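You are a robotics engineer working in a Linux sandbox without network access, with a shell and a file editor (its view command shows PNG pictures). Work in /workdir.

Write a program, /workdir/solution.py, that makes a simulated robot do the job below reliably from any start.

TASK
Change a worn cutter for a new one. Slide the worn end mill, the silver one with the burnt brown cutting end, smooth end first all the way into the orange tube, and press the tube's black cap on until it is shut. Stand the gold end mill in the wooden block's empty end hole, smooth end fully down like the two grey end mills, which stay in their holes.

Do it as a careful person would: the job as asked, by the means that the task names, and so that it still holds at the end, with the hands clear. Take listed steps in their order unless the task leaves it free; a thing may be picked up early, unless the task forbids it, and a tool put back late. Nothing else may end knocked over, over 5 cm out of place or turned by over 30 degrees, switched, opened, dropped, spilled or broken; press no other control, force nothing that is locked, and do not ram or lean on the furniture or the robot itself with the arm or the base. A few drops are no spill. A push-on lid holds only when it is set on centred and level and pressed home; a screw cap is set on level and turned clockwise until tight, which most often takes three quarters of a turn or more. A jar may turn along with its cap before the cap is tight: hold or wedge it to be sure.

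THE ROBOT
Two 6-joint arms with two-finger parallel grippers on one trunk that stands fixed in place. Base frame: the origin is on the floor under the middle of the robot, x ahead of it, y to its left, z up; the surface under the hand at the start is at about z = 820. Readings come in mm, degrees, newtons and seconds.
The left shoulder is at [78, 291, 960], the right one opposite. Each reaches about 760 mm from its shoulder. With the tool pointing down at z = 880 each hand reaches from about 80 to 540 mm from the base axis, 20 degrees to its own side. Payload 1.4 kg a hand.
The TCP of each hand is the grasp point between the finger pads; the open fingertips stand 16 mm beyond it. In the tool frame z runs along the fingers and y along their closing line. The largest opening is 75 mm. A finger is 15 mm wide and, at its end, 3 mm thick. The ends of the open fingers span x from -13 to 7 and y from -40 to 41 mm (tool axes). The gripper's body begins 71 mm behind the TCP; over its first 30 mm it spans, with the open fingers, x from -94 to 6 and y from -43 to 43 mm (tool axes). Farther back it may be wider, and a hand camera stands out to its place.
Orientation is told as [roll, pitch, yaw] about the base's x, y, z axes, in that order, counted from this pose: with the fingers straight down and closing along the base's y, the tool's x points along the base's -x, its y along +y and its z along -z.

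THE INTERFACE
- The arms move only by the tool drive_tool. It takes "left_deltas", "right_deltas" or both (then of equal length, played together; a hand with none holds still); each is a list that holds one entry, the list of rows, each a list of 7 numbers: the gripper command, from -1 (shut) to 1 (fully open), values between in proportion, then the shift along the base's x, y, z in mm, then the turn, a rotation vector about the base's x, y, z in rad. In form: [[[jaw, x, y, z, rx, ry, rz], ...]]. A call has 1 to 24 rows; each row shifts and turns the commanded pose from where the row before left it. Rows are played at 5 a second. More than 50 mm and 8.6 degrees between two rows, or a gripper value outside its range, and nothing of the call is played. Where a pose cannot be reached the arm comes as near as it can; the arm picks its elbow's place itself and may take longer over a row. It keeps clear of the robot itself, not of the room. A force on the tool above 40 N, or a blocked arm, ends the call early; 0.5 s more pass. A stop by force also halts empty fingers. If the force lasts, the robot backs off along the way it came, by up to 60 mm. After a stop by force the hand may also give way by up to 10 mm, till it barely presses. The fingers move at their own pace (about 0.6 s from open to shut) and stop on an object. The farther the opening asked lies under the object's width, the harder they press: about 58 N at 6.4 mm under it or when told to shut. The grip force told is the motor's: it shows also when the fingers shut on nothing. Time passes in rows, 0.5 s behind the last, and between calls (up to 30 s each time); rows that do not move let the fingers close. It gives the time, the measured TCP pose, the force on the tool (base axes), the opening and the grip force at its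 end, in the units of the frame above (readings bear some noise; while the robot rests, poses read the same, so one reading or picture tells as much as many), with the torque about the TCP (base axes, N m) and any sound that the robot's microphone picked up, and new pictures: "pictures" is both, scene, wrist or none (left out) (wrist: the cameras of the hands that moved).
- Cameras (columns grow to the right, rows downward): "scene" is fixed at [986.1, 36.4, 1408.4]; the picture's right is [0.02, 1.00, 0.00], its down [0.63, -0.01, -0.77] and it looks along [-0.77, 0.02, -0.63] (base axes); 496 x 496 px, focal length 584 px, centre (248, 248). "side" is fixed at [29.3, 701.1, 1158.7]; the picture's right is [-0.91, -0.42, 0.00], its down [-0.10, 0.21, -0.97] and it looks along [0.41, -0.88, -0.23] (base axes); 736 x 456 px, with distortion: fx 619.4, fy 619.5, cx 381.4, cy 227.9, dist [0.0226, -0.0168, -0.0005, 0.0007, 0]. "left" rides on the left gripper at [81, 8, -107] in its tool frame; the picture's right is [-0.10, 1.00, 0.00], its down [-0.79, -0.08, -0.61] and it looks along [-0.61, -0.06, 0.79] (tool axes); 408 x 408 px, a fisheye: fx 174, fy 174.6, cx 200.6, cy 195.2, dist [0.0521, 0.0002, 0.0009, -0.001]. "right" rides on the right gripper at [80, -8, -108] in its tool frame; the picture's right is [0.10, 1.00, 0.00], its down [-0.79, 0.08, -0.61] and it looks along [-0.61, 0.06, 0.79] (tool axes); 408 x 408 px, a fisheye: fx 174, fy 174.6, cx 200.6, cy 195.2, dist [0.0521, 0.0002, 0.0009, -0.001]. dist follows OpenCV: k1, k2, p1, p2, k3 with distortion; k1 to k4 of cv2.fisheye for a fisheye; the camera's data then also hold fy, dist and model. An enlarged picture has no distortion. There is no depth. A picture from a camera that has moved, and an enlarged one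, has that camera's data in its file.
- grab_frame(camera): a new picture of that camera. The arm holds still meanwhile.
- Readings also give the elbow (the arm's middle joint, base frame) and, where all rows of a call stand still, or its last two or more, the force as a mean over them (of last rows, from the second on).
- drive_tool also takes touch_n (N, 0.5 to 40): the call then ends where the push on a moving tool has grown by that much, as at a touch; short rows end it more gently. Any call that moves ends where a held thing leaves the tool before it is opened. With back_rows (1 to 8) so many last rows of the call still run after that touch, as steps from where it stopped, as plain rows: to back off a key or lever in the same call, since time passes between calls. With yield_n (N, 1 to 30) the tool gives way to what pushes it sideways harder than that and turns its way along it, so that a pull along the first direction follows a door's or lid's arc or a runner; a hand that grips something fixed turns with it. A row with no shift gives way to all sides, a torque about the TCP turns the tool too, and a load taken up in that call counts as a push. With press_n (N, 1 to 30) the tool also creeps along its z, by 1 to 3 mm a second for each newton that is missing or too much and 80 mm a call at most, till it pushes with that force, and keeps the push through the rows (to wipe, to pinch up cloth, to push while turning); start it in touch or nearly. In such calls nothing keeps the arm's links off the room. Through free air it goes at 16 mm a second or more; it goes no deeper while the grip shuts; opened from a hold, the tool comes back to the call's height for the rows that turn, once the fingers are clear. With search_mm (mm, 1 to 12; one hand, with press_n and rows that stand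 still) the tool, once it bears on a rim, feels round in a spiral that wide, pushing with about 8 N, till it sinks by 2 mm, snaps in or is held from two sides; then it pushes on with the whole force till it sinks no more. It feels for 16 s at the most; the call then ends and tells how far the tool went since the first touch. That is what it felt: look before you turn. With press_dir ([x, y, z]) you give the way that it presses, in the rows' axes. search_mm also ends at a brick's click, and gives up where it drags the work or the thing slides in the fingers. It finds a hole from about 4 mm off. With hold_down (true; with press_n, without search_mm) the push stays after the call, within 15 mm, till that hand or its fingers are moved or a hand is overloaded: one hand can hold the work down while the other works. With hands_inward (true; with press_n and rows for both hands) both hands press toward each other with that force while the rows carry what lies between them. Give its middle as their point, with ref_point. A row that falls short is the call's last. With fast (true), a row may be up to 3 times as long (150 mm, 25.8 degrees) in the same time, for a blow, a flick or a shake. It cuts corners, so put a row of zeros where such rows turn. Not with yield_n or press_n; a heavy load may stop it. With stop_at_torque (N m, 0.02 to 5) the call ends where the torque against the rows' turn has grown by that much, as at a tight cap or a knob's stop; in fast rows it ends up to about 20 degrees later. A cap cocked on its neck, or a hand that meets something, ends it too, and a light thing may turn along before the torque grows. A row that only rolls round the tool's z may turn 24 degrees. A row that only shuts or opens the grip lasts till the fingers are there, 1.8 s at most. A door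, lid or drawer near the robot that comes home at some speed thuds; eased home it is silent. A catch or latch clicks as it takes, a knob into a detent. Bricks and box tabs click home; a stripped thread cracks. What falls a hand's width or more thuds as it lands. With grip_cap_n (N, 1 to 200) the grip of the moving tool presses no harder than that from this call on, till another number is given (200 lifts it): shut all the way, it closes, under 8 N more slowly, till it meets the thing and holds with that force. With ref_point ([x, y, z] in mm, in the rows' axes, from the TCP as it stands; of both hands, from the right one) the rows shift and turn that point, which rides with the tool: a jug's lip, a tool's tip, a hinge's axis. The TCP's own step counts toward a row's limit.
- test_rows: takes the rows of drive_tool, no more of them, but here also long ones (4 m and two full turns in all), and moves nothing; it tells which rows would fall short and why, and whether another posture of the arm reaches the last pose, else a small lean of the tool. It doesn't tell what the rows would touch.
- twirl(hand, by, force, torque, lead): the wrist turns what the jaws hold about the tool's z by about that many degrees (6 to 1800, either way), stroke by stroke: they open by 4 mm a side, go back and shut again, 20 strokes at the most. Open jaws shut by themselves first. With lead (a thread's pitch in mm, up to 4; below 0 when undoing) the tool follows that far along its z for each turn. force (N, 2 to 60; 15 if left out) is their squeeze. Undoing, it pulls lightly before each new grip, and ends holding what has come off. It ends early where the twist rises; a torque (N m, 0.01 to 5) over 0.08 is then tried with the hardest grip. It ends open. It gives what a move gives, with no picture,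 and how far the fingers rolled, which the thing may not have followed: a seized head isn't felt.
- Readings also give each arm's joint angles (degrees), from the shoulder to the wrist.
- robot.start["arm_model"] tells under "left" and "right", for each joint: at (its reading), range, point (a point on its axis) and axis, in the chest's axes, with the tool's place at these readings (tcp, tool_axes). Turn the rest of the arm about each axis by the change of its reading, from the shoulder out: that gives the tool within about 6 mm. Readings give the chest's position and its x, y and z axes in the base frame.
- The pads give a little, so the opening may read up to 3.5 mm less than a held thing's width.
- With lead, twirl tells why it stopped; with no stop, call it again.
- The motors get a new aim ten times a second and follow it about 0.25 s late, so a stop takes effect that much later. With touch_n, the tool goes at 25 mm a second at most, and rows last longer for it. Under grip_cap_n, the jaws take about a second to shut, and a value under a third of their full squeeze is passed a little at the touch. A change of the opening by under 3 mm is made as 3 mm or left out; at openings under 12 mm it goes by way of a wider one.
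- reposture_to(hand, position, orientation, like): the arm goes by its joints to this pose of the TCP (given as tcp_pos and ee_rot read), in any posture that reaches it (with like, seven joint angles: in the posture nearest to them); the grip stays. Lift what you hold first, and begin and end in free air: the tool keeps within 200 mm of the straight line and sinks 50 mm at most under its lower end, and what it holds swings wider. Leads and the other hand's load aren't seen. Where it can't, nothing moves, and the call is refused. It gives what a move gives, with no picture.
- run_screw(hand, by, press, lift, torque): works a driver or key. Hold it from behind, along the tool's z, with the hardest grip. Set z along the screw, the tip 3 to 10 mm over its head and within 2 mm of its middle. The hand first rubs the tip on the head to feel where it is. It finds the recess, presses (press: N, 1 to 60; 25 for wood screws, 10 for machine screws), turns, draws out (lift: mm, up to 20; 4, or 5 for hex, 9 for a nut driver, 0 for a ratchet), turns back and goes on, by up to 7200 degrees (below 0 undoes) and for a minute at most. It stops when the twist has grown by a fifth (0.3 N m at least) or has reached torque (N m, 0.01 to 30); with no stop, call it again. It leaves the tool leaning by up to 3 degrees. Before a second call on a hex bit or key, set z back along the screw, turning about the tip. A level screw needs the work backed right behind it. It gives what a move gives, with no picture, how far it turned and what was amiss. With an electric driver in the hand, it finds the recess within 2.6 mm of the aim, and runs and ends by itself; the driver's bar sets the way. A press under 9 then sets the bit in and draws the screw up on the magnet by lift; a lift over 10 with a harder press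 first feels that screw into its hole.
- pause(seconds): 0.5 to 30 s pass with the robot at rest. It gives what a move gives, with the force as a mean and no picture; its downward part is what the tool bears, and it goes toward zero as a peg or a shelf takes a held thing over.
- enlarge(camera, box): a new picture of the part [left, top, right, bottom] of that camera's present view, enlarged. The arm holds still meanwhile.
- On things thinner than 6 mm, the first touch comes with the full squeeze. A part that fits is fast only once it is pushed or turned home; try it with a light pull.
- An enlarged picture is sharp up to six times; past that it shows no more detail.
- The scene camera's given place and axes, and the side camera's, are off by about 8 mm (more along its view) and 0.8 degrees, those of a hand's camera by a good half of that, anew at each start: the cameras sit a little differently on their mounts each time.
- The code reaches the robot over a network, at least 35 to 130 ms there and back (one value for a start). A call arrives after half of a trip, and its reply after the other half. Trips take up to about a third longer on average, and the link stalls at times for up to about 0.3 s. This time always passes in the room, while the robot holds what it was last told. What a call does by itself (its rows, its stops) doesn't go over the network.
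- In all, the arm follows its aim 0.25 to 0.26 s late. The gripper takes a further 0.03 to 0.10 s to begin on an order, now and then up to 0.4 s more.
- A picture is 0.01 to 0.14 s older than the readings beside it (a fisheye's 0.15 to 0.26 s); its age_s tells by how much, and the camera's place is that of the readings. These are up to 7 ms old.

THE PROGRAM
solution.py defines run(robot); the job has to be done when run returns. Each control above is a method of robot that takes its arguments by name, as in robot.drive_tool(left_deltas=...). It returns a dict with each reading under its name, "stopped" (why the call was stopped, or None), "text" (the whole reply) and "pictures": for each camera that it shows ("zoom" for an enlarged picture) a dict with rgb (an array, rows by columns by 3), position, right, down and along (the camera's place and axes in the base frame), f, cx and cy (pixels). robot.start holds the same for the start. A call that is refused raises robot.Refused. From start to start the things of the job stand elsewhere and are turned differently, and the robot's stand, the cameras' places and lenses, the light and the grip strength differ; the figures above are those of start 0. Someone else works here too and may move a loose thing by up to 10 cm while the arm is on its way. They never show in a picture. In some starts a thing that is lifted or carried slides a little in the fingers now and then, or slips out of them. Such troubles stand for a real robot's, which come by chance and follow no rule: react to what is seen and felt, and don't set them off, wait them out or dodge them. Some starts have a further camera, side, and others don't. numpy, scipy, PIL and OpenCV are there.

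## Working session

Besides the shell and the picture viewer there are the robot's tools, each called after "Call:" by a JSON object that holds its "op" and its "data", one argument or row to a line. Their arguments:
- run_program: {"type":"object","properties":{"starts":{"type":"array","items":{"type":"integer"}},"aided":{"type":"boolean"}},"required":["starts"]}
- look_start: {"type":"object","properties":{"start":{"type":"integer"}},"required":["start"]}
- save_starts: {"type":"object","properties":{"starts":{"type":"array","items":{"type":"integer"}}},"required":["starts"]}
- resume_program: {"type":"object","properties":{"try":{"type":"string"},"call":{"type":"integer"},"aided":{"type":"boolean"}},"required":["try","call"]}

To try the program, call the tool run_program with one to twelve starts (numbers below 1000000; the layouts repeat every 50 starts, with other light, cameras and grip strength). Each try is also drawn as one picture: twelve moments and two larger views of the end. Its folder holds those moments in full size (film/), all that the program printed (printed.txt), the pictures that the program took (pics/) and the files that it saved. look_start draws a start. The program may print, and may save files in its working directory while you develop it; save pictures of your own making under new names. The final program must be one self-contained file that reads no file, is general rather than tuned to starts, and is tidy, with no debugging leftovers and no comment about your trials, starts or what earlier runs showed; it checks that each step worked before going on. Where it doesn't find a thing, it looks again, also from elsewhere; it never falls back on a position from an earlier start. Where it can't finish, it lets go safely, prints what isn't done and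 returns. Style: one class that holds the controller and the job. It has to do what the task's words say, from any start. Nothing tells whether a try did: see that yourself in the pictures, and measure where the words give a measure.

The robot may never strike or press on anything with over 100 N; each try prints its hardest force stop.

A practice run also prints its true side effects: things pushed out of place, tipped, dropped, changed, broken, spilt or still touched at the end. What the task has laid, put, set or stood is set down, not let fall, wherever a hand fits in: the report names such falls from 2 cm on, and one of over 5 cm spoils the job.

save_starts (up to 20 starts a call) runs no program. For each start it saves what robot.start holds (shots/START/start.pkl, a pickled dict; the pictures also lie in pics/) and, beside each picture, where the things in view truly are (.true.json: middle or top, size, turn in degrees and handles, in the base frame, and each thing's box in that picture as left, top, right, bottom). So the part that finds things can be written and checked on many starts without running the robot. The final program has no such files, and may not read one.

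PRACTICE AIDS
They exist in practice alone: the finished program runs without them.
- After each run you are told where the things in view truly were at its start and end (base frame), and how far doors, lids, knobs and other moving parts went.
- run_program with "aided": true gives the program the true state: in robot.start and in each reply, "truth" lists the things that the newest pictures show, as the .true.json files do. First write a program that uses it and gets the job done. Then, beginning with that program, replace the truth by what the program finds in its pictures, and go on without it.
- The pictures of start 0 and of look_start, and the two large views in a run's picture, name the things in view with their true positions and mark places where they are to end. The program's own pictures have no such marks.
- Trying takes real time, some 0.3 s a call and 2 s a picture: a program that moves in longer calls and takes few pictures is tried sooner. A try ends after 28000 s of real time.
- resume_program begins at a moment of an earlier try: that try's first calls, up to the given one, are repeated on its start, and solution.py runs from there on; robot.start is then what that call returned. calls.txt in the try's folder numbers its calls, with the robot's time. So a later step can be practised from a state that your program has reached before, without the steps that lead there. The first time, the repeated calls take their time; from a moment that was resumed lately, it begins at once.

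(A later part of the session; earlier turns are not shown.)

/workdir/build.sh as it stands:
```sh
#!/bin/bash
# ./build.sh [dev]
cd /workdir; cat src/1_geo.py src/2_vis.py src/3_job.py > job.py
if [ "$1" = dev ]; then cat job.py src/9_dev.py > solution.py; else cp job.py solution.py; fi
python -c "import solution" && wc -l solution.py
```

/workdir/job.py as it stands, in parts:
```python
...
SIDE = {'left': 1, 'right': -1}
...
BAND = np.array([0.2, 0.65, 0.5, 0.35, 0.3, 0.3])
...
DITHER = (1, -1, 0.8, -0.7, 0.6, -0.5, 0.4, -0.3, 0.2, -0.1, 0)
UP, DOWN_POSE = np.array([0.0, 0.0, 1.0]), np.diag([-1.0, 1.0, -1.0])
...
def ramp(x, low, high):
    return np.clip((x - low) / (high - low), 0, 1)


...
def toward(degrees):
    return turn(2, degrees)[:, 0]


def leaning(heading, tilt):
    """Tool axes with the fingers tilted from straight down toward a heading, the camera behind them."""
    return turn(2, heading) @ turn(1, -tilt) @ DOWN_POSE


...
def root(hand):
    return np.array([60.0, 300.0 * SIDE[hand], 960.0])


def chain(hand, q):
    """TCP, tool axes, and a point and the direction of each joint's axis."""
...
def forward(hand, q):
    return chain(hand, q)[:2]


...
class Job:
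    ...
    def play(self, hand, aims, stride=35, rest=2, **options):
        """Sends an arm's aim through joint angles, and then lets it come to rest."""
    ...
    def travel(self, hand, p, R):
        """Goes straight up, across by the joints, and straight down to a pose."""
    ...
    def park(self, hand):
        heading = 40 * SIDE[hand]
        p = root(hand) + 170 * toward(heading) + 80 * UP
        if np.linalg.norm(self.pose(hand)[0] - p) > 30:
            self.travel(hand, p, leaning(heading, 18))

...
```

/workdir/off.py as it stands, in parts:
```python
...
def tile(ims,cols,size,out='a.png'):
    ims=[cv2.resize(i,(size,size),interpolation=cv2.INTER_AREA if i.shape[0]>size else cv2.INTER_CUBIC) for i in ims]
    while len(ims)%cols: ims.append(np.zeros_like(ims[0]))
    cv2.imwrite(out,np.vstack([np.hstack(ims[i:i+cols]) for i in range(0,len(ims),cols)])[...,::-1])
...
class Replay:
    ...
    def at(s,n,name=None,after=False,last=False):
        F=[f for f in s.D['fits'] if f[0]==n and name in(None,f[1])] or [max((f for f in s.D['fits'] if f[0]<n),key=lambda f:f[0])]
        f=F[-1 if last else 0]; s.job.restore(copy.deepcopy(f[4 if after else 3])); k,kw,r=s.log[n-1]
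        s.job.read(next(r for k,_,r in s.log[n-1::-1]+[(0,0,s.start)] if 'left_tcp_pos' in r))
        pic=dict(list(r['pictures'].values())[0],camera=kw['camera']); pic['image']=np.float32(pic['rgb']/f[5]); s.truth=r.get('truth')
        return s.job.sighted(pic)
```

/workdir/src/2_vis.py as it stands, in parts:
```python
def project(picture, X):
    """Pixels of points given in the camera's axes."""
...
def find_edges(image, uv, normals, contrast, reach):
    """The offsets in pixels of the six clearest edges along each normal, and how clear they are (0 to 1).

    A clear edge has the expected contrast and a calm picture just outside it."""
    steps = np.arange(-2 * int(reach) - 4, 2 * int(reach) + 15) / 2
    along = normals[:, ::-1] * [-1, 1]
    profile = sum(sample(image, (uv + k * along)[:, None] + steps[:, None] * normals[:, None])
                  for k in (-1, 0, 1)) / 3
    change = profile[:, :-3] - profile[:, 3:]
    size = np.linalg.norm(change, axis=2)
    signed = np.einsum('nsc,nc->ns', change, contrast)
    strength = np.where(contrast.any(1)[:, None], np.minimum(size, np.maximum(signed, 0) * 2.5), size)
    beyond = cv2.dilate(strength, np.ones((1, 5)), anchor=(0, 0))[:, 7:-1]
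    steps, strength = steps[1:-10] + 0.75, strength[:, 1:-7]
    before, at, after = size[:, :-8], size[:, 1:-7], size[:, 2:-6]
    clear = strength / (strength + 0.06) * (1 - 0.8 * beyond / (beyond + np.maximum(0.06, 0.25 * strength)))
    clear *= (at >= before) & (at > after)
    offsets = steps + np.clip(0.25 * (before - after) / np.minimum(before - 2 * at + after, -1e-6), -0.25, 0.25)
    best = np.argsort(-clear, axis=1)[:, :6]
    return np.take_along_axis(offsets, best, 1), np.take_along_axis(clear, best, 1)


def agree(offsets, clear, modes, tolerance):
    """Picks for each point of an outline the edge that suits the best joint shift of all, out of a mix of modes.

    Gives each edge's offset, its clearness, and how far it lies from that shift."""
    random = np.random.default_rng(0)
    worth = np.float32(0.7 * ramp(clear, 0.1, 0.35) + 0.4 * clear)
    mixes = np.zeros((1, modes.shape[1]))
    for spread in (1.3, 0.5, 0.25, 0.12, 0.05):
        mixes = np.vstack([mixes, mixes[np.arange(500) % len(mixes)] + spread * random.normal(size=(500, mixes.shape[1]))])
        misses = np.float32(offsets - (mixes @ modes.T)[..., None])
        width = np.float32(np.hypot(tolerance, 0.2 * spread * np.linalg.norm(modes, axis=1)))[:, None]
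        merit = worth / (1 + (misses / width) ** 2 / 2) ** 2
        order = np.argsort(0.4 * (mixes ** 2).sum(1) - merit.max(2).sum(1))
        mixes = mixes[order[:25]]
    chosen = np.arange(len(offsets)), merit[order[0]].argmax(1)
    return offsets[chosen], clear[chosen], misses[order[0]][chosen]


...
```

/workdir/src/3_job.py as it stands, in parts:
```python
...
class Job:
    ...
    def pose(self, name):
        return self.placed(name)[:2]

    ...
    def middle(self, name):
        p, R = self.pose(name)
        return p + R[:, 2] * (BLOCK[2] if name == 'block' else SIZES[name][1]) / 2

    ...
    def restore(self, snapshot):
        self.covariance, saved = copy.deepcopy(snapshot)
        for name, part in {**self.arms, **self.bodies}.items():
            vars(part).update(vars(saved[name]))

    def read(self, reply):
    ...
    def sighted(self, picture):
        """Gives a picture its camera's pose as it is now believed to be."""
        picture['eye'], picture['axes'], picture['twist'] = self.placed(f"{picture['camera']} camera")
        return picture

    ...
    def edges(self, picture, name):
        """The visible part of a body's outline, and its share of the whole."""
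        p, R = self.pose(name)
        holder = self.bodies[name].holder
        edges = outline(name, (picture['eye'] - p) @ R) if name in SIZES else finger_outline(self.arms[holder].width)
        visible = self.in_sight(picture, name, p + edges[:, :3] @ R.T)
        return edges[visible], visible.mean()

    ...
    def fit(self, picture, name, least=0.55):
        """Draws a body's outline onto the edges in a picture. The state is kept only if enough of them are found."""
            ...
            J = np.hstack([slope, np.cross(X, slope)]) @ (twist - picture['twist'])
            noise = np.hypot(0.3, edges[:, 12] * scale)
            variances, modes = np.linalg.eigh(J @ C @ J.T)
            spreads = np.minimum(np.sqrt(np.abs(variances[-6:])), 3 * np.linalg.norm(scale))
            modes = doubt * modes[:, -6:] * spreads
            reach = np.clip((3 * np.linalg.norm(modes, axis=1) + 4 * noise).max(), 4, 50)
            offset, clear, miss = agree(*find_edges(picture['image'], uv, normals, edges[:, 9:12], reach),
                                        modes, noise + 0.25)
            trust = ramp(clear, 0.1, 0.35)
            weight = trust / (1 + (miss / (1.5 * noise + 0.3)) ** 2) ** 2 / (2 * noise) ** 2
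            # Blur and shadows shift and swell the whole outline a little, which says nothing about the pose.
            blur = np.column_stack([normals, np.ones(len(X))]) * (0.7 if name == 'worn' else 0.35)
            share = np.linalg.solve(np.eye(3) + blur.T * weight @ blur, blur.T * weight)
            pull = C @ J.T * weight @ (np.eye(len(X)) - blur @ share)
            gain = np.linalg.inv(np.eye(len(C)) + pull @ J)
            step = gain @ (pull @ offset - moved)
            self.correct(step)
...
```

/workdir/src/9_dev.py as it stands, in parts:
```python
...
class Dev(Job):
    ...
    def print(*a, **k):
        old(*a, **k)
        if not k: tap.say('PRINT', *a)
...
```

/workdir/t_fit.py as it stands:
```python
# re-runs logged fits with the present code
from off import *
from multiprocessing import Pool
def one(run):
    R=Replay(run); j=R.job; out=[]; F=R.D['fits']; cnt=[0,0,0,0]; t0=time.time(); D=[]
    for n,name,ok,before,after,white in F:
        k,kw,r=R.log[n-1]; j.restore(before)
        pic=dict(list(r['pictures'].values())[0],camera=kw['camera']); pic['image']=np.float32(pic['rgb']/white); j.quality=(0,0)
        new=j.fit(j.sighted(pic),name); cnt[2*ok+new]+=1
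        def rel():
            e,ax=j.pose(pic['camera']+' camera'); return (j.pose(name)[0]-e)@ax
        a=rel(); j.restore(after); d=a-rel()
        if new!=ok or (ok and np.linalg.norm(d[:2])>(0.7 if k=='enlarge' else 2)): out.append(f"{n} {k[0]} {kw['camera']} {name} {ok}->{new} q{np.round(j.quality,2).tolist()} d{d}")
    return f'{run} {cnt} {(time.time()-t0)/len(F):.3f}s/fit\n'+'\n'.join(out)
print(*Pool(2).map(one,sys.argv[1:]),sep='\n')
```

```bash
cd /workdir && cat > w.py <<'E'
# w.py cols size run:n:name[:crop] ...  refits with the present code and draws
from off import *
ims=[]; Rs={}
for a in sys.argv[3:]:
    run,n,name,*rest=a.split(':'); R=Rs.setdefault(run,None) or Replay(run); Rs[run]=R; j=R.job
    pic=R.at(int(n),name); ok=j.fit(pic,name); im=cv2.resize(pic['rgb'],None,fx=3,fy=3,interpolation=cv2.INTER_CUBIC)
    e,_=j.edges(pic,name); p,M=j.pose(name)
    if rest:
        u,v=(project(pic,(j.middle(name)-pic['eye'])@pic['axes'])*3).astype(int); h=int(rest[0])*3
    else: u=v=h=im.shape[0]//2
    k=int(sys.argv[2])/(2*h); im=cv2.warpAffine(im,np.array([[k,0,-(u-h)*k],[0,k,-(v-h)*k]]),(int(sys.argv[2]),)*2,flags=cv2.INTER_AREA)
    for x in project(pic,(p+e[:,:3]@M.T-pic['eye'])@pic['axes']): cv2.circle(im,tuple((((x+.5)*3-.5-[u-h,v-h])*k*4).astype(int)),5,(0,255,0),-1,cv2.LINE_AA,2)
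    cv2.putText(im,f'{n}:{name} {ok} {j.quality[0]:.2f}',(5,20),0,.6,(255,255,0),2); ims.append(im)
tile(ims,int(sys.argv[1]),int(sys.argv[2]))
E
python w.py 4 380 021_start0:86:worn:150 021_start0:19:tube:50 021_start0:12:gold 021_start0:107:worn:110 021_start3:266:block 021_start3:274:block:70 021_start3:22:tube:50 021_start3:13:worn
python - <<'E'
from off import *
import collections
Q=collections.defaultdict(list)
for run,last in (('021_start0',200),('021_start3',999)):
    R=Replay(run); j=R.job
    for n,name,ok,before,after,white in R.D['fits']:
        if n>last or not ok: continue
        k,kw,r=R.log[n-1]; j.restore(before)
        pic=dict(list(r['pictures'].values())[0],camera=kw['camera']); pic['image']=np.float32(pic['rgb']/white); j.fit(j.sighted(pic),name); Q[name,k[0],kw['camera']=='scene'].append(j.quality)
for k in sorted(Q): print(k,len(Q[k]),np.percentile(Q[k],[0,10,50],axis=0).T.round(2).tolist())
E
```

```text
('block', 'e', False) 12 [[0.6, 0.64, 0.75], [0.53, 0.58, 0.68]]
('block', 'e', True) 3 [[0.78, 0.82, 0.96], [0.61, 0.67, 0.93]]
('block', 'g', False) 37 [[0.71, 0.83, 0.87], [0.52, 0.76, 0.84]]
('block', 'g', True) 32 [[0.82, 0.83, 0.94], [0.74, 0.76, 0.9]]
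('cap', 'e', False) 25 [[0.73, 0.83, 0.89], [0.65, 0.72, 0.83]]
('cap', 'e', True) 2 [[1.0, 1.0, 1.0], [0.96, 0.96, 0.96]]
('cap', 'g', False) 31 [[0.99, 1.0, 1.0], [0.93, 0.95, 0.96]]
('cap', 'g', True) 29 [[1.0, 1.0, 1.0], [0.96, 0.96, 0.96]]
('gold', 'e', False) 20 [[0.81, 0.85, 0.92], [0.48, 0.71, 0.84]]
('gold', 'e', True) 6 [[0.8, 0.81, 0.91], [0.71, 0.75, 0.83]]
('gold', 'g', False) 35 [[0.62, 0.77, 0.99], [0.56, 0.73, 0.92]]
('gold', 'g', True) 29 [[0.97, 1.0, 1.0], [0.9, 0.92, 0.92]]
('left fingers', 'e', False) 2 [[0.91, 0.91, 0.93], [0.82, 0.83, 0.87]]
('right fingers', 'e', False) 2 [[0.87, 0.87, 0.9], [0.77, 0.78, 0.83]]
('tube', 'e', False) 25 [[0.62, 0.79, 0.94], [0.39, 0.73, 0.86]]
('tube', 'e', True) 2 [[0.97, 0.97, 0.98], [0.95, 0.95, 0.96]]
('tube', 'g', False) 24 [[0.69, 0.77, 0.86], [0.57, 0.66, 0.78]]
('tube', 'g', True) 24 [[0.9, 0.95, 0.99], [0.87, 0.92, 0.95]]
('worn', 'e', False) 18 [[0.77, 0.8, 0.91], [0.5, 0.67, 0.82]]
('worn', 'e', True) 3 [[0.85, 0.87, 0.95], [0.77, 0.77, 0.79]]
('worn', 'g', False) 17 [[0.75, 0.82, 0.99], [0.67, 0.71, 0.87]]
('worn', 'g', True) 16 [[0.92, 0.93, 1.0], [0.89, 0.89, 0.92]]
```

View /workdir/a.png

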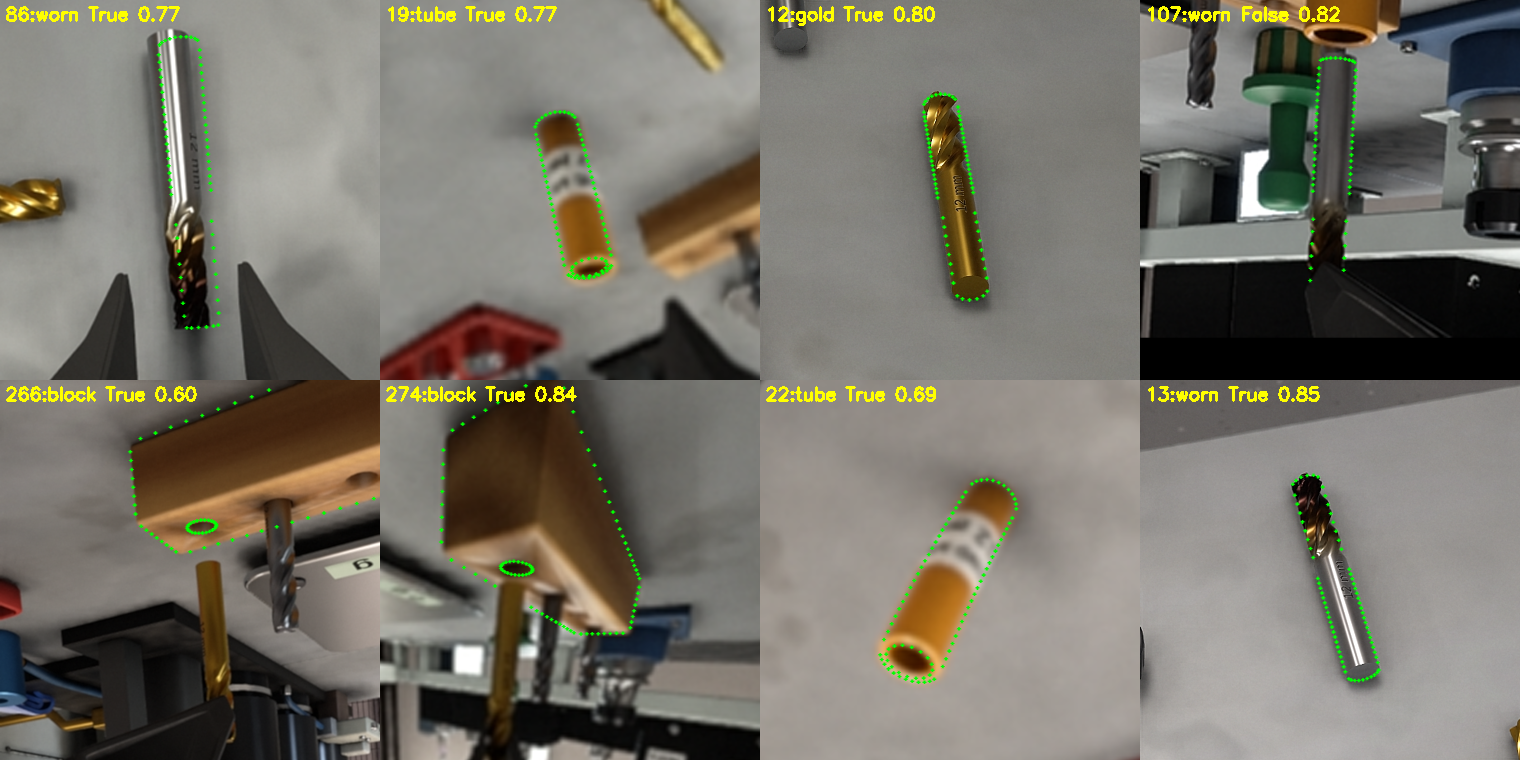

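```bash
cd /workdir && python - <<'E'
from off import *
import job
R=Replay('021_start0'); j=R.job; pic=R.at(86,'worn')
old=job.agree
def ag(o,c,m,t):
    r=old(o,c,m,t)
    if ag.k==0:
        for i in (2,10,17,22,30,37,44,46,52,60): print(i,o[i].round(1).tolist(),c[i].round(2).tolist(),'->',r[0][i].round(1),'mode',np.linalg.norm(m[i]).round(1),t[i].round(2))
    ag.k+=1; return r
ag.k=0; job.agree=ag
j.fit(pic,'worn')
im=pic['image']; print((im[200,205:275].mean(1)*100).astype(int).tolist()); print((im[150,205:275].mean(1)*100).astype(int).tolist())
E
```

```text
2 [-6.8, -19.4, 4.8, 13.6, -33.4, 30.5] [0.81, 0.51, 0.49, 0.43, 0.4, 0.33] -> 13.6 mode 8.6 0.58
10 [-6.5, -18.8, -32.3, 4.9, 11.2, 14.1] [0.88, 0.5, 0.46, 0.38, 0.37, 0.36] -> 14.1 mode 8.8 0.58
17 [-6.5, 4.7, -31.8, -18.4, -12.5, 9.8] [0.94, 0.54, 0.45, 0.45, 0.37, 0.37] -> 9.8 mode 9.3 0.58
22 [-13.4, -21.9, 0.6, -37.7, -26.1, -6.1] [0.7, 0.51, 0.48, 0.38, 0.37, 0.36] -> -13.4 mode 8.7 0.58
30 [-13.5, -21.8, -35.0, -0.0, -37.2, -25.9] [0.78, 0.43, 0.4, 0.38, 0.38, 0.37] -> -13.5 mode 8.9 0.58
37 [-13.6, -36.7, 1.5, -21.7, -34.6, -19.5] [0.84, 0.64, 0.44, 0.4, 0.4, 0.37] -> -13.6 mode 9.4 0.58
44 [-5.1, -1.2, 10.3, -33.6, -8.5, -41.8] [0.27, 0.23, 0.23, 0.22, 0.22, 0.21] -> -8.5 mode 8.2 0.7
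46 [-5.1, -13.5, -18.8, -37.7, -16.5, -30.5] [0.84, 0.36, 0.31, 0.3, 0.29, 0.28] -> -13.5 mode 8.2 0.69
52 [-3.4, -14.4, 6.1, 11.9, 27.0, 32.7] [0.95, 0.93, 0.6, 0.37, 0.34, 0.25] -> 11.9 mode 10.4 2.11
60 [-16.1, -27.4, -4.4, 3.5, 0.6, 6.9] [0.96, 0.85, 0.55, 0.4, 0.38, 0.29] -> -16.1 mode 10.5 2.1
[118, 82, 118, 172, 172, 172, 126, 73, 55, 54, 54, 54, 55, 56, 55, 53, 54, 57, 65, 67, 67, 69, 69, 71, 76, 79, 83, 85, 86, 87, 87, 88, 88, 89, 90, 92, 92, 94, 95, 97, 98, 99, 101, 103, 105, 107, 107, 107, 107, 106, 106, 107, 109, 109, 108, 108, 109, 109, 109, 109, 108, 108, 108, 108, 109, 108, 109, 109, 109, 108]
[173, 172, 119, 66, 52, 52, 52, 50, 47, 45, 47, 50, 54, 56, 61, 65, 67, 67, 70, 74, 78, 80, 82, 84, 86, 87, 88, 90, 92, 93, 93, 95, 94, 94, 95, 95, 96, 98, 99, 102, 102, 103, 104, 104, 106, 105, 105, 105, 105, 105, 106, 106, 106, 107, 107, 107, 107, 107, 108, 108, 107, 108, 108, 107, 107, 107, 108, 108, 107, 108]
```

```bash
cd /workdir && python - <<'E'
p='src/2_vis.py'; s=open(p).read()
s=s.replace("clear = strength / (strength + 0.06) * (1 - 0.8 * beyond / (beyond + np.maximum(0.06, 0.25 * strength)))","clear = np.maximum(strength - 0.8 * beyond, 0) / (strength + 0.06)")
s=s.replace("worth = np.float32(0.7 * ramp(clear, 0.1, 0.35) + 0.4 * clear)","worth = np.float32(0.8 * ramp(clear, 0.15, 0.4) + 0.3 * clear)")
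open(p,'w').write(s)
p='src/3_job.py'; s=open(p).read()
s=s.replace("trust = ramp(clear, 0.1, 0.35)","trust = ramp(clear, 0.15, 0.4)")
open(p,'w').write(s)
E
./build.sh dev; export OMP_NUM_THREADS=1; python t_fit.py 021_start0 021_start3 2>&1 | head -80; python w.py 4 380 021_start0:86:worn:150 021_start0:70:worn:150 021_start0:78:worn:150 021_start0:88:worn:150  021_start0:46:worn:150 021_start3:38:worn:150 021_start3:22:tube:40 021_start0:19:tube:40
```

```text
1417 solution.py
021_start0 [38, 13, 9, 265] 0.086s/fit
12 e scene gold True->True q[0.75, 0.53] d[ 0.2  1.  -1. ]
70 e left worn False->True q[0.72, 0.66] d[ 3.1  0.  -0.5]
78 e left worn False->True q[0.74, 0.67] d[ 1.8  0.6 -0.8]
86 e left worn True->True q[0.71, 0.66] d[ 1.9 -0.4  0.1]
88 e left worn False->True q[0.73, 0.66] d[2.  0.3 0.5]
107 e right worn False->True q[0.74, 0.35] d[-0.  -0.7 -0. ]
177 e right cap False->True q[0.6, 0.51] d[ 4.8  0.1 12.8]
212 g scene cap True->False q[0.52, 0.47] d[ 3.3 -2.5  3. ]
218 g right cap True->False q[0.48, 0.44] d[ -6.2  -5.3 -15.7]
230 e right cap False->True q[0.59, 0.51] d[0.7 0.7 1.4]
239 e right cap False->True q[0.59, 0.5] d[3.2 1.3 3. ]
246 g right cap False->True q[0.85, 0.57] d[-5.8  2.4  8.7]
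255 g scene cap True->False q[0.52, 0.49] d[ 1.3 -1.6  1.9]
261 g right cap False->True q[0.58, 0.53] d[  3.3 -14.2 -44.7]
272 e right cap False->True q[0.58, 0.52] d[-0.   0.8  2.1]
276 g left cap True->False q[0.46, 0.37] d[ 2.9  3.6 10.9]
281 e right cap False->True q[0.64, 0.55] d[2.3 1.1 1.9]
280 g right cap True->False q[0.52, 0.45] d[  3.2  -3.6 -11.7]
288 g right cap True->False q[0.49, 0.44] d[ 2.7  3.5 10.5]
292 g left cap True->True q[0.59, 0.42] d[ -9.2  -6.2 -20.8]
298 g scene cap True->False q[0.5, 0.45] d[ 2.5 -1.1  1.4]
316 e right cap False->True q[0.55, 0.51] d[0.6 0.3 0.9]
315 g right cap True->False q[0.6, 0.33] d[8.  1.2 2.6]
325 e right cap False->True q[0.6, 0.5] d[2.6 1.2 2.5]
331 g right cap True->True q[0.65, 0.52] d[18.6  0.9 -0.7]
335 g left cap True->False q[0.54, 0.45] d[-7.1  0.5 -0.5]
021_start3 [19, 6, 2, 202] 0.083s/fit
13 e scene worn False->True q[0.65, 0.48] d[ 0.7  0.9 -0.7]
22 g left tube True->True q[0.69, 0.65] d[ 1.5  2.8 -3.3]
35 g left tube True->True q[0.72, 0.68] d[ 1.4  1.8 -3.7]
77 e left tube True->True q[0.57, 0.38] d[0.4 0.7 2.2]
82 e right worn True->False q[0.72, 0.25] d[-0.   0.4 -0.1]
114 g right block False->True q[0.6, 0.47] d[-1.2  0.4  0.2]
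152 g right block False->True q[0.59, 0.51] d[14.3  5.5  5.8]
152 g right block False->True q[0.59, 0.51] d[14.8  5.9  6.2]
204 g right block False->True q[0.7, 0.51] d[ 0.3 -2.2 -8.7]
204 g right block False->True q[0.7, 0.51] d[ -0.7 -10.2  -5.3]
204 g right block True->True q[0.69, 0.48] d[-2.  -6.  -2.6]
266 e left block True->False q[0.54, 0.46] d[-0.7 -0.6 -0.8]
```

View /workdir/a.png

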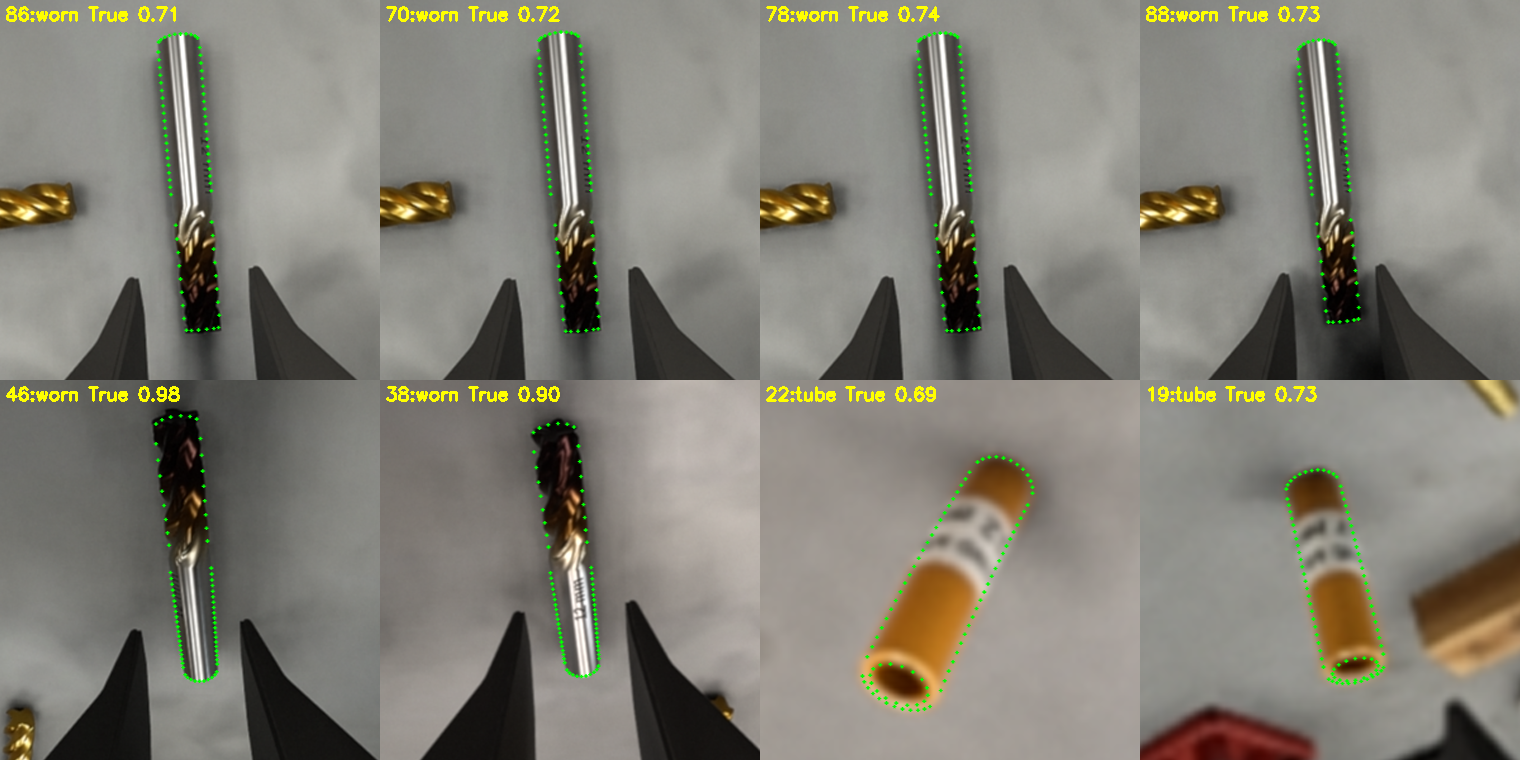

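```bash
cd /workdir && cat > t_moves.py <<'E'
from off import *
rows=[];D=[]
for run in sys.argv[1:]:
    R=Replay(run)
    for n,hand,q0,aims,q,sag,droop,load in R.D['moves']:
        p=forward(hand,q)[0]; out=np.linalg.norm((p-root(hand))[:2]); w=chain(hand,q)[2][3]; outw=np.linalg.norm((w-root(hand))[:2])
        if len(aims)==11 and np.abs(aims[0]-aims[-1])[1]>.1: D.append((run[-2:],n,hand[0],round(outw),q[2].round(0),(aims[-1]-q).round(2).tolist(),(q-q0)[1:3].round(1).tolist(),load))
        elif len(aims)>2 and len(aims)!=11 and p[2]>945:
            d=aims[-1]-aims[-2]; rows.append([outw,q[2],*np.where(np.abs(d)>.1,np.sign(d),0),*(aims[-1]-q-droop+sag)])
for d in sorted(D,key=lambda d:(d[0],d[2],d[1])): print(*d)
A=np.array(rows)
for lo,hi in((0,250),(250,380),(380,600)):
    B=A[(A[:,0]>lo)&(A[:,0]<=hi)]; print(lo,hi,len(B))
    for j in range(6): print('  J',j+1,*[f"{s:+d}: {B[B[:,2+j]==s,8+j].mean():.2f}±{B[B[:,2+j]==s,8+j].std():.2f} ({(B[:,2+j]==s).sum()})" for s in(-1,1) if (B[:,2+j]==s).any()])
E
python t_moves.py 021_start0 021_start3
```

```text
t0 15 l 323 79.0 [0.03, 0.04, -0.22, -0.11, 0.01, 0.03] [-0.2, 0.1] None
t0 36 l 295 119.0 [0.0, -0.05, 0.05, -0.42, -0.08, 0.02] [-0.1, -0.2] None
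t0 45 l 278 123.0 [-0.02, -0.36, 0.28, -0.38, -0.18, 0.06] [0.3, -0.3] None
t0 57 l 336 109.0 [-0.12, -0.42, -0.1, 0.04, -0.07, -0.14] [-0.1, -0.1] worn
t0 69 l 310 120.0 [-0.03, 0.05, 0.0, -0.49, -0.09, 0.1] [0.3, -0.1] None
t0 77 l 311 120.0 [-0.01, -0.09, -0.1, -0.08, -0.01, 0.05] [-0.0, 0.0] None
t0 85 l 310 120.0 [0.08, 0.01, -0.23, -0.26, -0.25, 0.05] [0.0, 0.1] None
t0 101 l 266 117.0 [0.02, 0.06, -0.71, -1.28, -0.28, 0.07] [-0.0, -0.0] worn
t0 104 l 274 116.0 [-0.04, -0.37, -0.57, -1.41, -0.28, 0.14] [1.9, -0.7] worn
t0 105 l 272 116.0 [-0.09, -0.18, -0.78, -1.35, -0.28, 0.07] [-0.4, 0.2] worn
t0 126 l 360 101.0 [0.03, 0.13, -0.57, 0.31, -0.04, -0.01] [-0.2, 0.2] None
t0 141 l 421 66.0 [-0.08, 0.09, -0.66, 0.16, 0.17, 0.13] [-0.3, 0.4] cap
t0 144 l 425 66.0 [-0.12, 0.66, -1.34, 0.59, -0.13, 0.08] [0.8, 0.6] cap
t0 145 l 427 65.0 [-0.12, 0.35, -0.31, -0.16, -0.2, 0.18] [0.7, -1.5] cap
t0 146 l 428 65.0 [-0.03, 0.12, -0.38, -0.11, -0.2, 0.16] [0.1, 0.6] cap
t0 147 l 427 66.0 [-0.03, 0.3, -0.87, 0.34, -0.23, 0.03] [-0.4, 0.6] cap
t0 179 l 461 40.0 [0.05, 0.79, -1.67, 0.66, 0.05, 0.08] [-2.4, 8.3] None
t0 180 l 461 38.0 [0.03, 0.97, -1.26, 0.58, 0.1, 0.13] [0.2, -1.1] None
t0 181 l 464 39.0 [0.08, 0.69, -1.96, 1.01, 0.16, 0.08] [0.5, 0.8] None
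t0 182 l 461 38.0 [0.02, 1.02, -1.61, 0.74, -0.08, -0.0] [-0.4, -0.8] None
t0 185 l 464 44.0 [0.04, 0.66, -2.5, 1.25, -0.16, -0.04] [-0.7, 5.6] None
t0 186 l 462 42.0 [0.05, 0.67, -1.5, 0.52, 0.06, -0.07] [-0.2, -1.6] None
t0 187 l 462 43.0 [0.0, 0.59, -1.57, 0.71, 0.01, -0.05] [0.0, 0.6] None
t0 24 r 324 78.0 [0.03, -0.22, -0.19, 0.11, 0.03, 0.12] [0.1, 0.2] None
t3 15 l 324 78.0 [-0.16, -0.22, 0.12, -0.2, -0.13, -0.15] [-0.3, 0.3] None
t3 37 l 336 109.0 [-0.12, 0.07, -0.38, 0.14, 0.06, 0.01] [-0.0, -0.2] None
t3 49 l 343 108.0 [-0.04, -0.41, -0.38, -0.18, -0.02, 0.13] [-0.0, 0.0] worn
t3 61 l 375 102.0 [-0.09, -0.03, -0.23, -0.1, -0.13, 0.15] [0.0, -0.2] None
t3 76 l 317 109.0 [-0.1, -0.25, -1.01, -1.46, -0.15, 0.04] [0.0, 0.2] worn
t3 79 l 320 108.0 [-0.12, -0.22, -0.81, -1.27, 0.04, 0.04] [1.0, -0.5] worn
t3 80 l 321 108.0 [-0.13, -0.29, -0.83, -1.14, 0.06, 0.09] [0.1, 0.0] worn
t3 178 l 374 98.0 [-0.19, 0.35, -0.61, 0.26, -0.23, 0.04] [0.2, -0.5] None
t3 179 l 375 98.0 [-0.17, 0.38, -0.65, 0.11, -0.13, -0.14] [0.2, 0.0] None
t3 190 l 376 99.0 [-0.1, -0.21, -0.89, -0.15, 0.01, -0.13] [-0.1, 0.6] gold
t3 191 l 374 99.0 [-0.06, 0.05, -1.04, -0.13, -0.02, -0.04] [-0.5, 0.1] gold
t3 219 l 328 113.0 [-0.24, 0.2, -0.42, -0.08, -0.09, -0.01] [0.3, -0.2] None
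t3 220 l 327 113.0 [-0.25, 0.25, -0.59, 0.29, -0.29, -0.03] [-0.1, 0.5] None
t3 231 l 339 111.0 [-0.18, 0.09, -0.82, -0.35, 0.02, 0.12] [0.1, -0.1] gold
t3 25 r 324 78.0 [-0.05, -0.11, -0.07, -0.23, -0.01, -0.05] [0.4, -0.7] None
t3 103 r 392 93.0 [-0.02, -0.3, 0.12, -0.02, 0.04, 0.06] [0.2, 0.2] None
t3 117 r 333 97.0 [0.04, -0.42, 0.32, -0.04, 0.0, -0.06] [-0.2, 0.1] cap
t3 120 r 339 97.0 [0.12, -0.15, 0.12, -0.02, 0.01, 0.0] [1.6, 0.2] cap
t3 153 r 387 80.0 [-0.01, -0.42, 0.13, -0.06, -0.06, -0.06] [0.2, 4.1] None
t3 154 r 386 80.0 [0.05, -0.32, -0.02, 0.2, 0.1, -0.07] [-0.3, 0.1] None
t3 157 r 385 81.0 [0.01, -0.37, 0.06, -0.09, 0.01, -0.07] [-0.0, 1.5] None
t3 207 r 451 74.0 [0.03, -0.42, 0.45, -0.36, 0.04, 0.03] [0.5, -0.4] None
t3 246 r 386 97.0 [-0.03, -0.3, 0.21, -0.04, 0.07, -0.01] [0.0, -0.1] None
t3 263 r 463 69.0 [-0.02, -0.62, -0.51, -1.5, -0.15, -0.14] [0.3, 0.1] gold
t3 264 r 464 68.0 [-0.01, -0.67, -0.14, -1.85, -0.06, 0.09] [0.1, -0.7] gold
t3 267 r 461 71.0 [-0.11, -0.62, -0.19, -1.39, -0.13, -0.02] [-0.0, 2.3] gold
t3 268 r 462 71.0 [-0.09, -0.88, -0.11, -1.62, -0.04, 0.03] [0.3, -0.1] gold
t3 269 r 462 71.0 [0.03, -1.05, -0.08, -1.71, 0.15, 0.03] [-0.0, 0.0] gold
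t3 270 r 462 71.0 [0.02, -1.19, -0.19, -1.39, 0.03, -0.02] [-0.0, 0.2] gold
t3 284 r 461 71.0 [-0.09, -0.97, 0.09, -1.65, -0.32, -0.1] [0.2, -0.1] gold
t3 285 r 460 71.0 [-0.03, -0.82, -0.07, -1.76, -0.28, -0.12] [-0.0, 0.3] gold
0 250 73
  J 1 -1: 0.36±0.84 (53) +1: -0.14±0.26 (16)
  J 2 -1: -0.38±0.37 (51) +1: 0.27±0.33 (10)
  J 3 -1: -1.74±1.38 (16) +1: -0.66±1.40 (57)
  J 4 -1: -0.21±0.33 (24) +1: 0.96±1.02 (47)
  J 5 -1: -0.09±0.19 (5) +1: 0.09±0.11 (3)
  J 6 -1: -0.16±0.31 (12) +1: -0.22±0.43 (8)
250 380 52
  J 1 -1: -0.19±0.05 (5) +1: 0.01±0.25 (29)
  J 2 -1: -0.55±0.21 (18) +1: 0.39±0.37 (29)
  J 3 -1: -1.04±0.92 (43) +1: 0.18±0.27 (7)
  J 4 -1: -0.22±0.32 (23) +1: 0.35±0.30 (25)
  J 5 -1: -0.35±0.13 (6) +1: 0.27±0.13 (9)
  J 6 -1: -0.39±0.04 (6) +1: 0.09±0.33 (17)
380 600 21
  J 1 -1: -0.21±0.04 (4) +1: 0.04±0.16 (8)
  J 2 -1: -1.44±0.22 (2) +1: 0.47±0.40 (18)
  J 3 -1: -0.76±1.17 (19) +1: 0.53±0.22 (2)
  J 4 -1: -0.32±0.36 (9) +1: 0.52±0.80 (11)
  J 5 -1: -0.34±0.22 (3) +1: 0.29±0.14 (4)
  J 6 -1: -0.38±0.09 (4) +1: 0.09±0.23 (3)
```

```bash
cd /workdir && cat job.py > solution.py && cat >> solution.py <<'E'

np.set_printoptions(precision=2, suppress=True, linewidth=200)
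def run(robot):
    j = Job(robot); f = open('trace.txt', 'w')
    for hand, s in SIDE.items():
        arm = j.arms[hand]
        j.park(hand)
        p, R = forward(hand, arm.aim)
        q = arm.aim
        r = robot.reposture_to(hand=hand, position=p.tolist(), orientation=Rotation.from_matrix(R @ DOWN_POSE).as_euler('xyz', degrees=True).tolist(), like=[q[0], q[1], 0, *q[2:]])
        j.read(r); print(hand, 'anchored', arm.aim - arm.q, r['time_s'], file=f)
    for hand, s in SIDE.items():
        arm = j.arms[hand]
        for out, tilt, z in ((260, 10, 980), (340, 10, 980), (430, 15, 980), (500, 20, 975), (545, 30, 975), (620, 60, 1000)):
            j.travel(hand, root(hand) * [1, 1, 0] + out * toward(-35 * s) + z * UP, leaning(-35 * s, tilt))
            q = arm.aim.copy(); E = []
            for sign in (1, -1):
                d = sign * np.array([1, 1, -1, 1, 1, 1]) * 1.0
                j.play(hand, np.linspace(arm.aim, q - 2.5 * d, 3)[1:], rest=0)
                j.play(hand, np.linspace(arm.aim, q, 4)[1:]); E.append((arm.aim - arm.q) * np.array([1, 1, -1, 1, 1, 1]))
            w = np.linalg.norm((chain(hand, q)[2][3] - root(hand))[:2])
            res = []
            for amp in (1.5, 2.2):
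                j.play(hand, [q + [0, 1.2, 1.2, 1, 0, 0]], rest=0)
                j.play(hand, [q + k * amp * BAND for k in DITHER]); res.append((arm.aim - arm.q)[1:4])
            print(hand[0], round(w), q[1:4].round(0), 'band', (E[0] - E[1]) / 2, 'mean', (E[0] + E[1]) / 2 * [1, 1, -1, 1, 1, 1], *res, file=f)
        j.park(hand)
E
```

```text
(no output)
```

Call:
{"op": "run_program", "data": {
  "starts": [0,9],
  "aided": true
}}

```text
start 0: the program ran to its end; ended at 218 s after 119 calls; force stops 0; side effects: none; picture: runs/022_start0/film.png
truly, at the start (base frame, mm): worn 12 mm end mill middle [344.0, 100.0, 826.0], turned -90.0 degrees; tube top [487.0, 61.0, 824.0], turned -115.0 degrees; end mill tube middle [487.0, 61.0, 866.0], turned -115.0 degrees; 12 mm end mill middle [459.0, 150.0, 826.0], turned -90.0 degrees; fourth block hole top [620.0, 63.0, 828.0], turned -90.0 degrees; tube cap middle [360.0, 10.0, 829.0], turned -90.0 degrees; tool holder middle [362.0, 503.0, 1087.0], turned -90.0 degrees; 12 mm end mill middle [620.0, 177.0, 869.0], turned -90.0 degrees; 12 mm end mill middle [620.0, 101.0, 869.0], turned -50.0 degrees; collet nut middle [620.0, 320.0, 927.0], turned -90.0 degrees; tool holder middle [449.0, 511.0, 1082.0], turned -90.0 degrees; end mill block middle [620.0, 120.0, 838.0], turned -90.0 degrees; collet chuck middle [620.0, 320.0, 882.0], turned -90.0 degrees; collet middle [626.0, -140.0, 844.0], turned -90.0 degrees; collet middle [626.0, -192.0, 844.0], turned -90.0 degrees; tool holder middle [554.0, 517.0, 1090.0], turned -90.0 degrees
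truly, at the end (base frame, mm): worn 12 mm end mill middle [344.0, 100.0, 826.0], turned -90.0 degrees; tube top [487.0, 61.0, 824.0], turned -115.0 degrees; end mill tube middle [487.0, 61.0, 866.0], turned -115.0 degrees; 12 mm end mill middle [459.0, 150.0, 826.0], turned -90.0 degrees; fourth block hole top [620.0, 63.0, 828.0], turned -90.0 degrees; tool holder middle [362.0, 503.0, 1087.0], turned -90.0 degrees; tool holder middle [449.0, 511.0, 1082.0], turned -90.0 degrees; tool holder middle [554.0, 517.0, 1090.0], turned -90.0 degrees; collet nut middle [620.0, 320.0, 927.0], turned -90.0 degrees
truly, parts that move: bench scale tare button slides from 0 (shut) to 2 (open) mm: -0 at the start, -0 to -0 on the way, -0 at the end; measure button slides from 0 (shut) to 4 (open) mm: -0 at the start, -0 to -0 on the way, -0 at the end; runout button slides from 0 (shut) to 4 (open) mm: -0 at the start, -0 to -0 on the way, -0 at the end; cool button slides from 0 (shut) to 4 (open) mm: -0 at the start, -0 to -0 on the way, -0 at the end; main switch turns from 0 (shut) to 90 (open) degrees: 90 at the start, 90 to 90 on the way, 90 at the end

start 9: the program ran to its end; ended at 224 s after 119 calls; force stops 0; side effects: none; picture: runs/022_start9/film.png
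truly, at the start (base frame, mm): worn 12 mm end mill middle [394.0, 50.0, 826.0], turned -90.0 degrees; tube top [549.0, 25.0, 824.0], turned 135.0 degrees; end mill tube middle [549.0, 25.0, 866.0], turned 135.0 degrees; 12 mm end mill middle [508.0, 100.0, 826.0], turned -90.0 degrees; fourth block hole top [670.0, 13.0, 828.0], turned -90.0 degrees; tube cap middle [410.0, -40.0, 829.0], turned -90.0 degrees; tool holder middle [412.0, 453.0, 1087.0], turned -90.0 degrees; tool holder middle [499.0, 461.0, 1082.0], turned -90.0 degrees; 12 mm end mill middle [670.0, 127.0, 869.0], turned -90.0 degrees
truly, at the end (base frame, mm): worn 12 mm end mill middle [394.0, 50.0, 826.0], turned -90.0 degrees; tube top [549.0, 25.0, 824.0], turned 135.0 degrees; end mill tube middle [549.0, 25.0, 866.0], turned 135.0 degrees; 12 mm end mill middle [508.0, 100.0, 826.0], turned -90.0 degrees; fourth block hole top [670.0, 13.0, 828.0], turned -90.0 degrees; tool holder middle [412.0, 453.0, 1087.0], turned -88.0 degrees; tool holder middle [499.0, 461.0, 1082.0], turned -90.0 degrees; tool holder middle [604.0, 467.0, 1090.0], turned -90.0 degrees
truly, parts that move: measure button slides from 0 (shut) to 4 (open) mm: -0 at the start, -0 to -0 on the way, -0 at the end; runout button slides from 0 (shut) to 4 (open) mm: -0 at the start, -0 to -0 on the way, -0 at the end; cool button slides from 0 (shut) to 4 (open) mm: -0 at the start, -0 to -0 on the way, -0 at the end; main switch turns from 0 (shut) to 90 (open) degrees: 90 at the start, 90 to 90 on the way, 90 at the end
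```

```bash
cd /workdir && cat runs/022*/trace.txt
```

```text
left anchored [-0.38 -0.25  0.3  -0.14 -0.06 -0.29] 5.3
right anchored [ 0.06 -0.51  0.53 -0.52 -0.1  -0.15] 11.2
l 265 [ -2. 105.  66.] band [0.25 0.29 0.25 0.2  0.4  0.3 ] mean [ 0.11 -0.27 -0.01 -0.07 -0.    0.27] [-0.04 -0.11 -0.15] [-0.3   0.15 -0.24]
l 345 [16. 86. 69.] band [0.15 0.69 0.39 0.2  0.32 0.45] mean [ 0.09 -0.21  0.11 -0.3  -0.    0.26] [-0.12 -0.02 -0.16] [ 0.03 -0.1  -0.03]
l 413 [33. 62. 71.] band [0.22 0.88 0.44 0.35 0.51 0.4 ] mean [ 0.19 -0.29  0.34 -0.25  0.1   0.36] [-0.64  0.53 -0.39] [-0.63  0.54 -0.51]
l 461 [51. 33. 76.] band [ 0.15  0.5  -0.19  0.06  0.4   0.28] mean [ 0.04  0.09 -0.3   0.16  0.04  0.09] [-1.09  2.17 -1.18] [-0.73  0.3  -0.37]
l 461 [49. 37. 63.] band [ 0.1   0.66 -0.24 -0.    0.28  0.3 ] mean [ 0.08 -0.91  1.78 -0.97  0.12 -0.03] [-0.3   1.38 -1.08] [ 0.35 -0.13  0.28]
l 432 [37. 69. 14.] band [0.1  1.05 0.63 0.58 0.11 0.34] mean [ 0.16 -0.17 -0.02 -0.11  0.27  0.09] [-0.27  0.44 -0.27] [-0.25  0.51 -0.35]
r 265 [ -2. 105.  66.] band [0.18 0.57 0.6  0.44 0.36 0.33] mean [ 0.01 -0.06 -0.1   0.06 -0.22 -0.18] [-0.08 -0.07 -0.15] [ 0.   -0.08  0.08]
r 345 [16. 86. 69.] band [0.15 0.58 0.41 0.28 0.23 0.2 ] mean [ 0.08 -0.21  0.21 -0.26 -0.   -0.01] [-0.09 -0.09  0.07] [ 0.12 -0.26 -0.16]
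r 413 [33. 62. 71.] band [0.17 0.98 0.4  0.31 0.46 0.46] mean [ 0.15 -0.06 -0.03 -0.12  0.14 -0.01] [ 0.12 -0.58  0.37] [-0.12 -0.24  0.06]
r 461 [51. 33. 76.] band [0.1  0.75 0.21 0.26 0.28 0.24] mean [ 0.06 -0.08  0.15 -0.17  0.01  0.01] [-0.25  0.63 -0.47] [-0.12  0.38  0.04]
r 461 [49. 37. 63.] band [ 0.11  0.42 -0.34 -0.01  0.31  0.19] mean [ 0.08 -0.83  1.3  -0.72 -0.01  0.03] [ 0.02  1.18 -0.7 ] [ 0.08 -0.38  0.09]
r 432 [37. 69. 14.] band [0.06 0.98 0.39 0.21 0.18 0.3 ] mean [ 0.05 -0.15  0.06 -0.11  0.06 -0.  ] [-0.38 -0.24  0.12] [-0.08 -0.1  -0.12]
left anchored [-0.1   0.29  0.09 -0.17 -0.51 -0.3 ] 6.1
right anchored [-0.11 -0.23  0.48 -0.34 -0.23  0.16] 12.0
l 265 [ -2. 105.  66.] band [0.4  0.36 0.4  0.23 0.66 0.59] mean [-0.04  0.01 -0.2   0.09  0.06  0.06] [ 0.05 -0.42 -0.03] [ 0.02 -0.23  0.21]
l 345 [16. 86. 69.] band [0.23 0.67 0.44 0.26 0.35 0.28] mean [ 0.03  0.01  0.   -0.12  0.21  0.06] [-0.19 -0.07 -0.24] [ 0.15  0.13 -0.28]
l 413 [33. 62. 71.] band [0.28 0.93 0.59 0.41 0.65 0.37] mean [ 0.11  0.02 -0.29  0.12  0.19  0.18] [-0.23 -0.04 -0.13] [-0.55  0.44 -0.19]
l 461 [51. 33. 76.] band [0.1  0.76 0.28 0.12 0.42 0.19] mean [ 0.01  0.32 -0.55  0.33  0.02  0.14] [-0.12 -0.16  0.18] [-0.63  1.07 -0.74]
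l 461 [49. 37. 63.] band [0.15 0.84 0.54 0.51 0.5  0.44] mean [ 0.01 -0.06 -0.36  0.31  0.    0.1 ] [-0.49  0.17 -0.08] [-0.23 -0.38  0.21]
l 432 [37. 69. 14.] band [0.15 0.79 0.52 0.57 0.42 0.32] mean [ 0.17 -0.14 -0.21  0.01  0.4   0.07] [-0.17 -0.29  0.06] [-0.01 -0.03 -0.06]
r 265 [ -2. 105.  66.] band [0.23 0.51 0.42 0.16 0.57 0.38] mean [ 0.03  0.11 -0.14 -0.02  0.04  0.11] [ 0.06 -0.12 -0.15] [ 0.14 -0.24 -0.1 ]
r 345 [16. 86. 69.] band [0.36 0.7  0.5  0.35 0.52 0.45] mean [ 0.12  0.09 -0.26  0.02  0.18  0.16] [-0.06 -0.05  0.01] [-0.12  0.04 -0.12]
r 413 [33. 62. 71.] band [0.2  0.82 0.3  0.23 0.37 0.3 ] mean [ 0.01  0.35 -0.76  0.36  0.02  0.06] [ 0.05  0.08 -0.03] [-0.2  -0.02  0.01]
r 461 [51. 33. 76.] band [0.32 0.97 0.72 0.55 0.49 0.26] mean [-0.01  0.08 -0.3   0.01 -0.09 -0.09] [ 0.22  0.25 -0.18] [ 0.49 -1.48  0.59]
r 463 [50. 37. 63.] band [0.24 0.85 0.16 0.31 0.55 0.25] mean [ 0.04  0.01 -0.26  0.23  0.1   0.27] [-0.18  0.32  0.03] [-0.01 -0.73  0.52]
r 432 [37. 69. 14.] band [0.18 0.79 0.15 0.21 0.41 0.28] mean [ 0.19 -0.28  0.38 -0.36  0.4   0.23] [-0.16 -0.48  0.14] [-0.01  0.33 -0.32]
```

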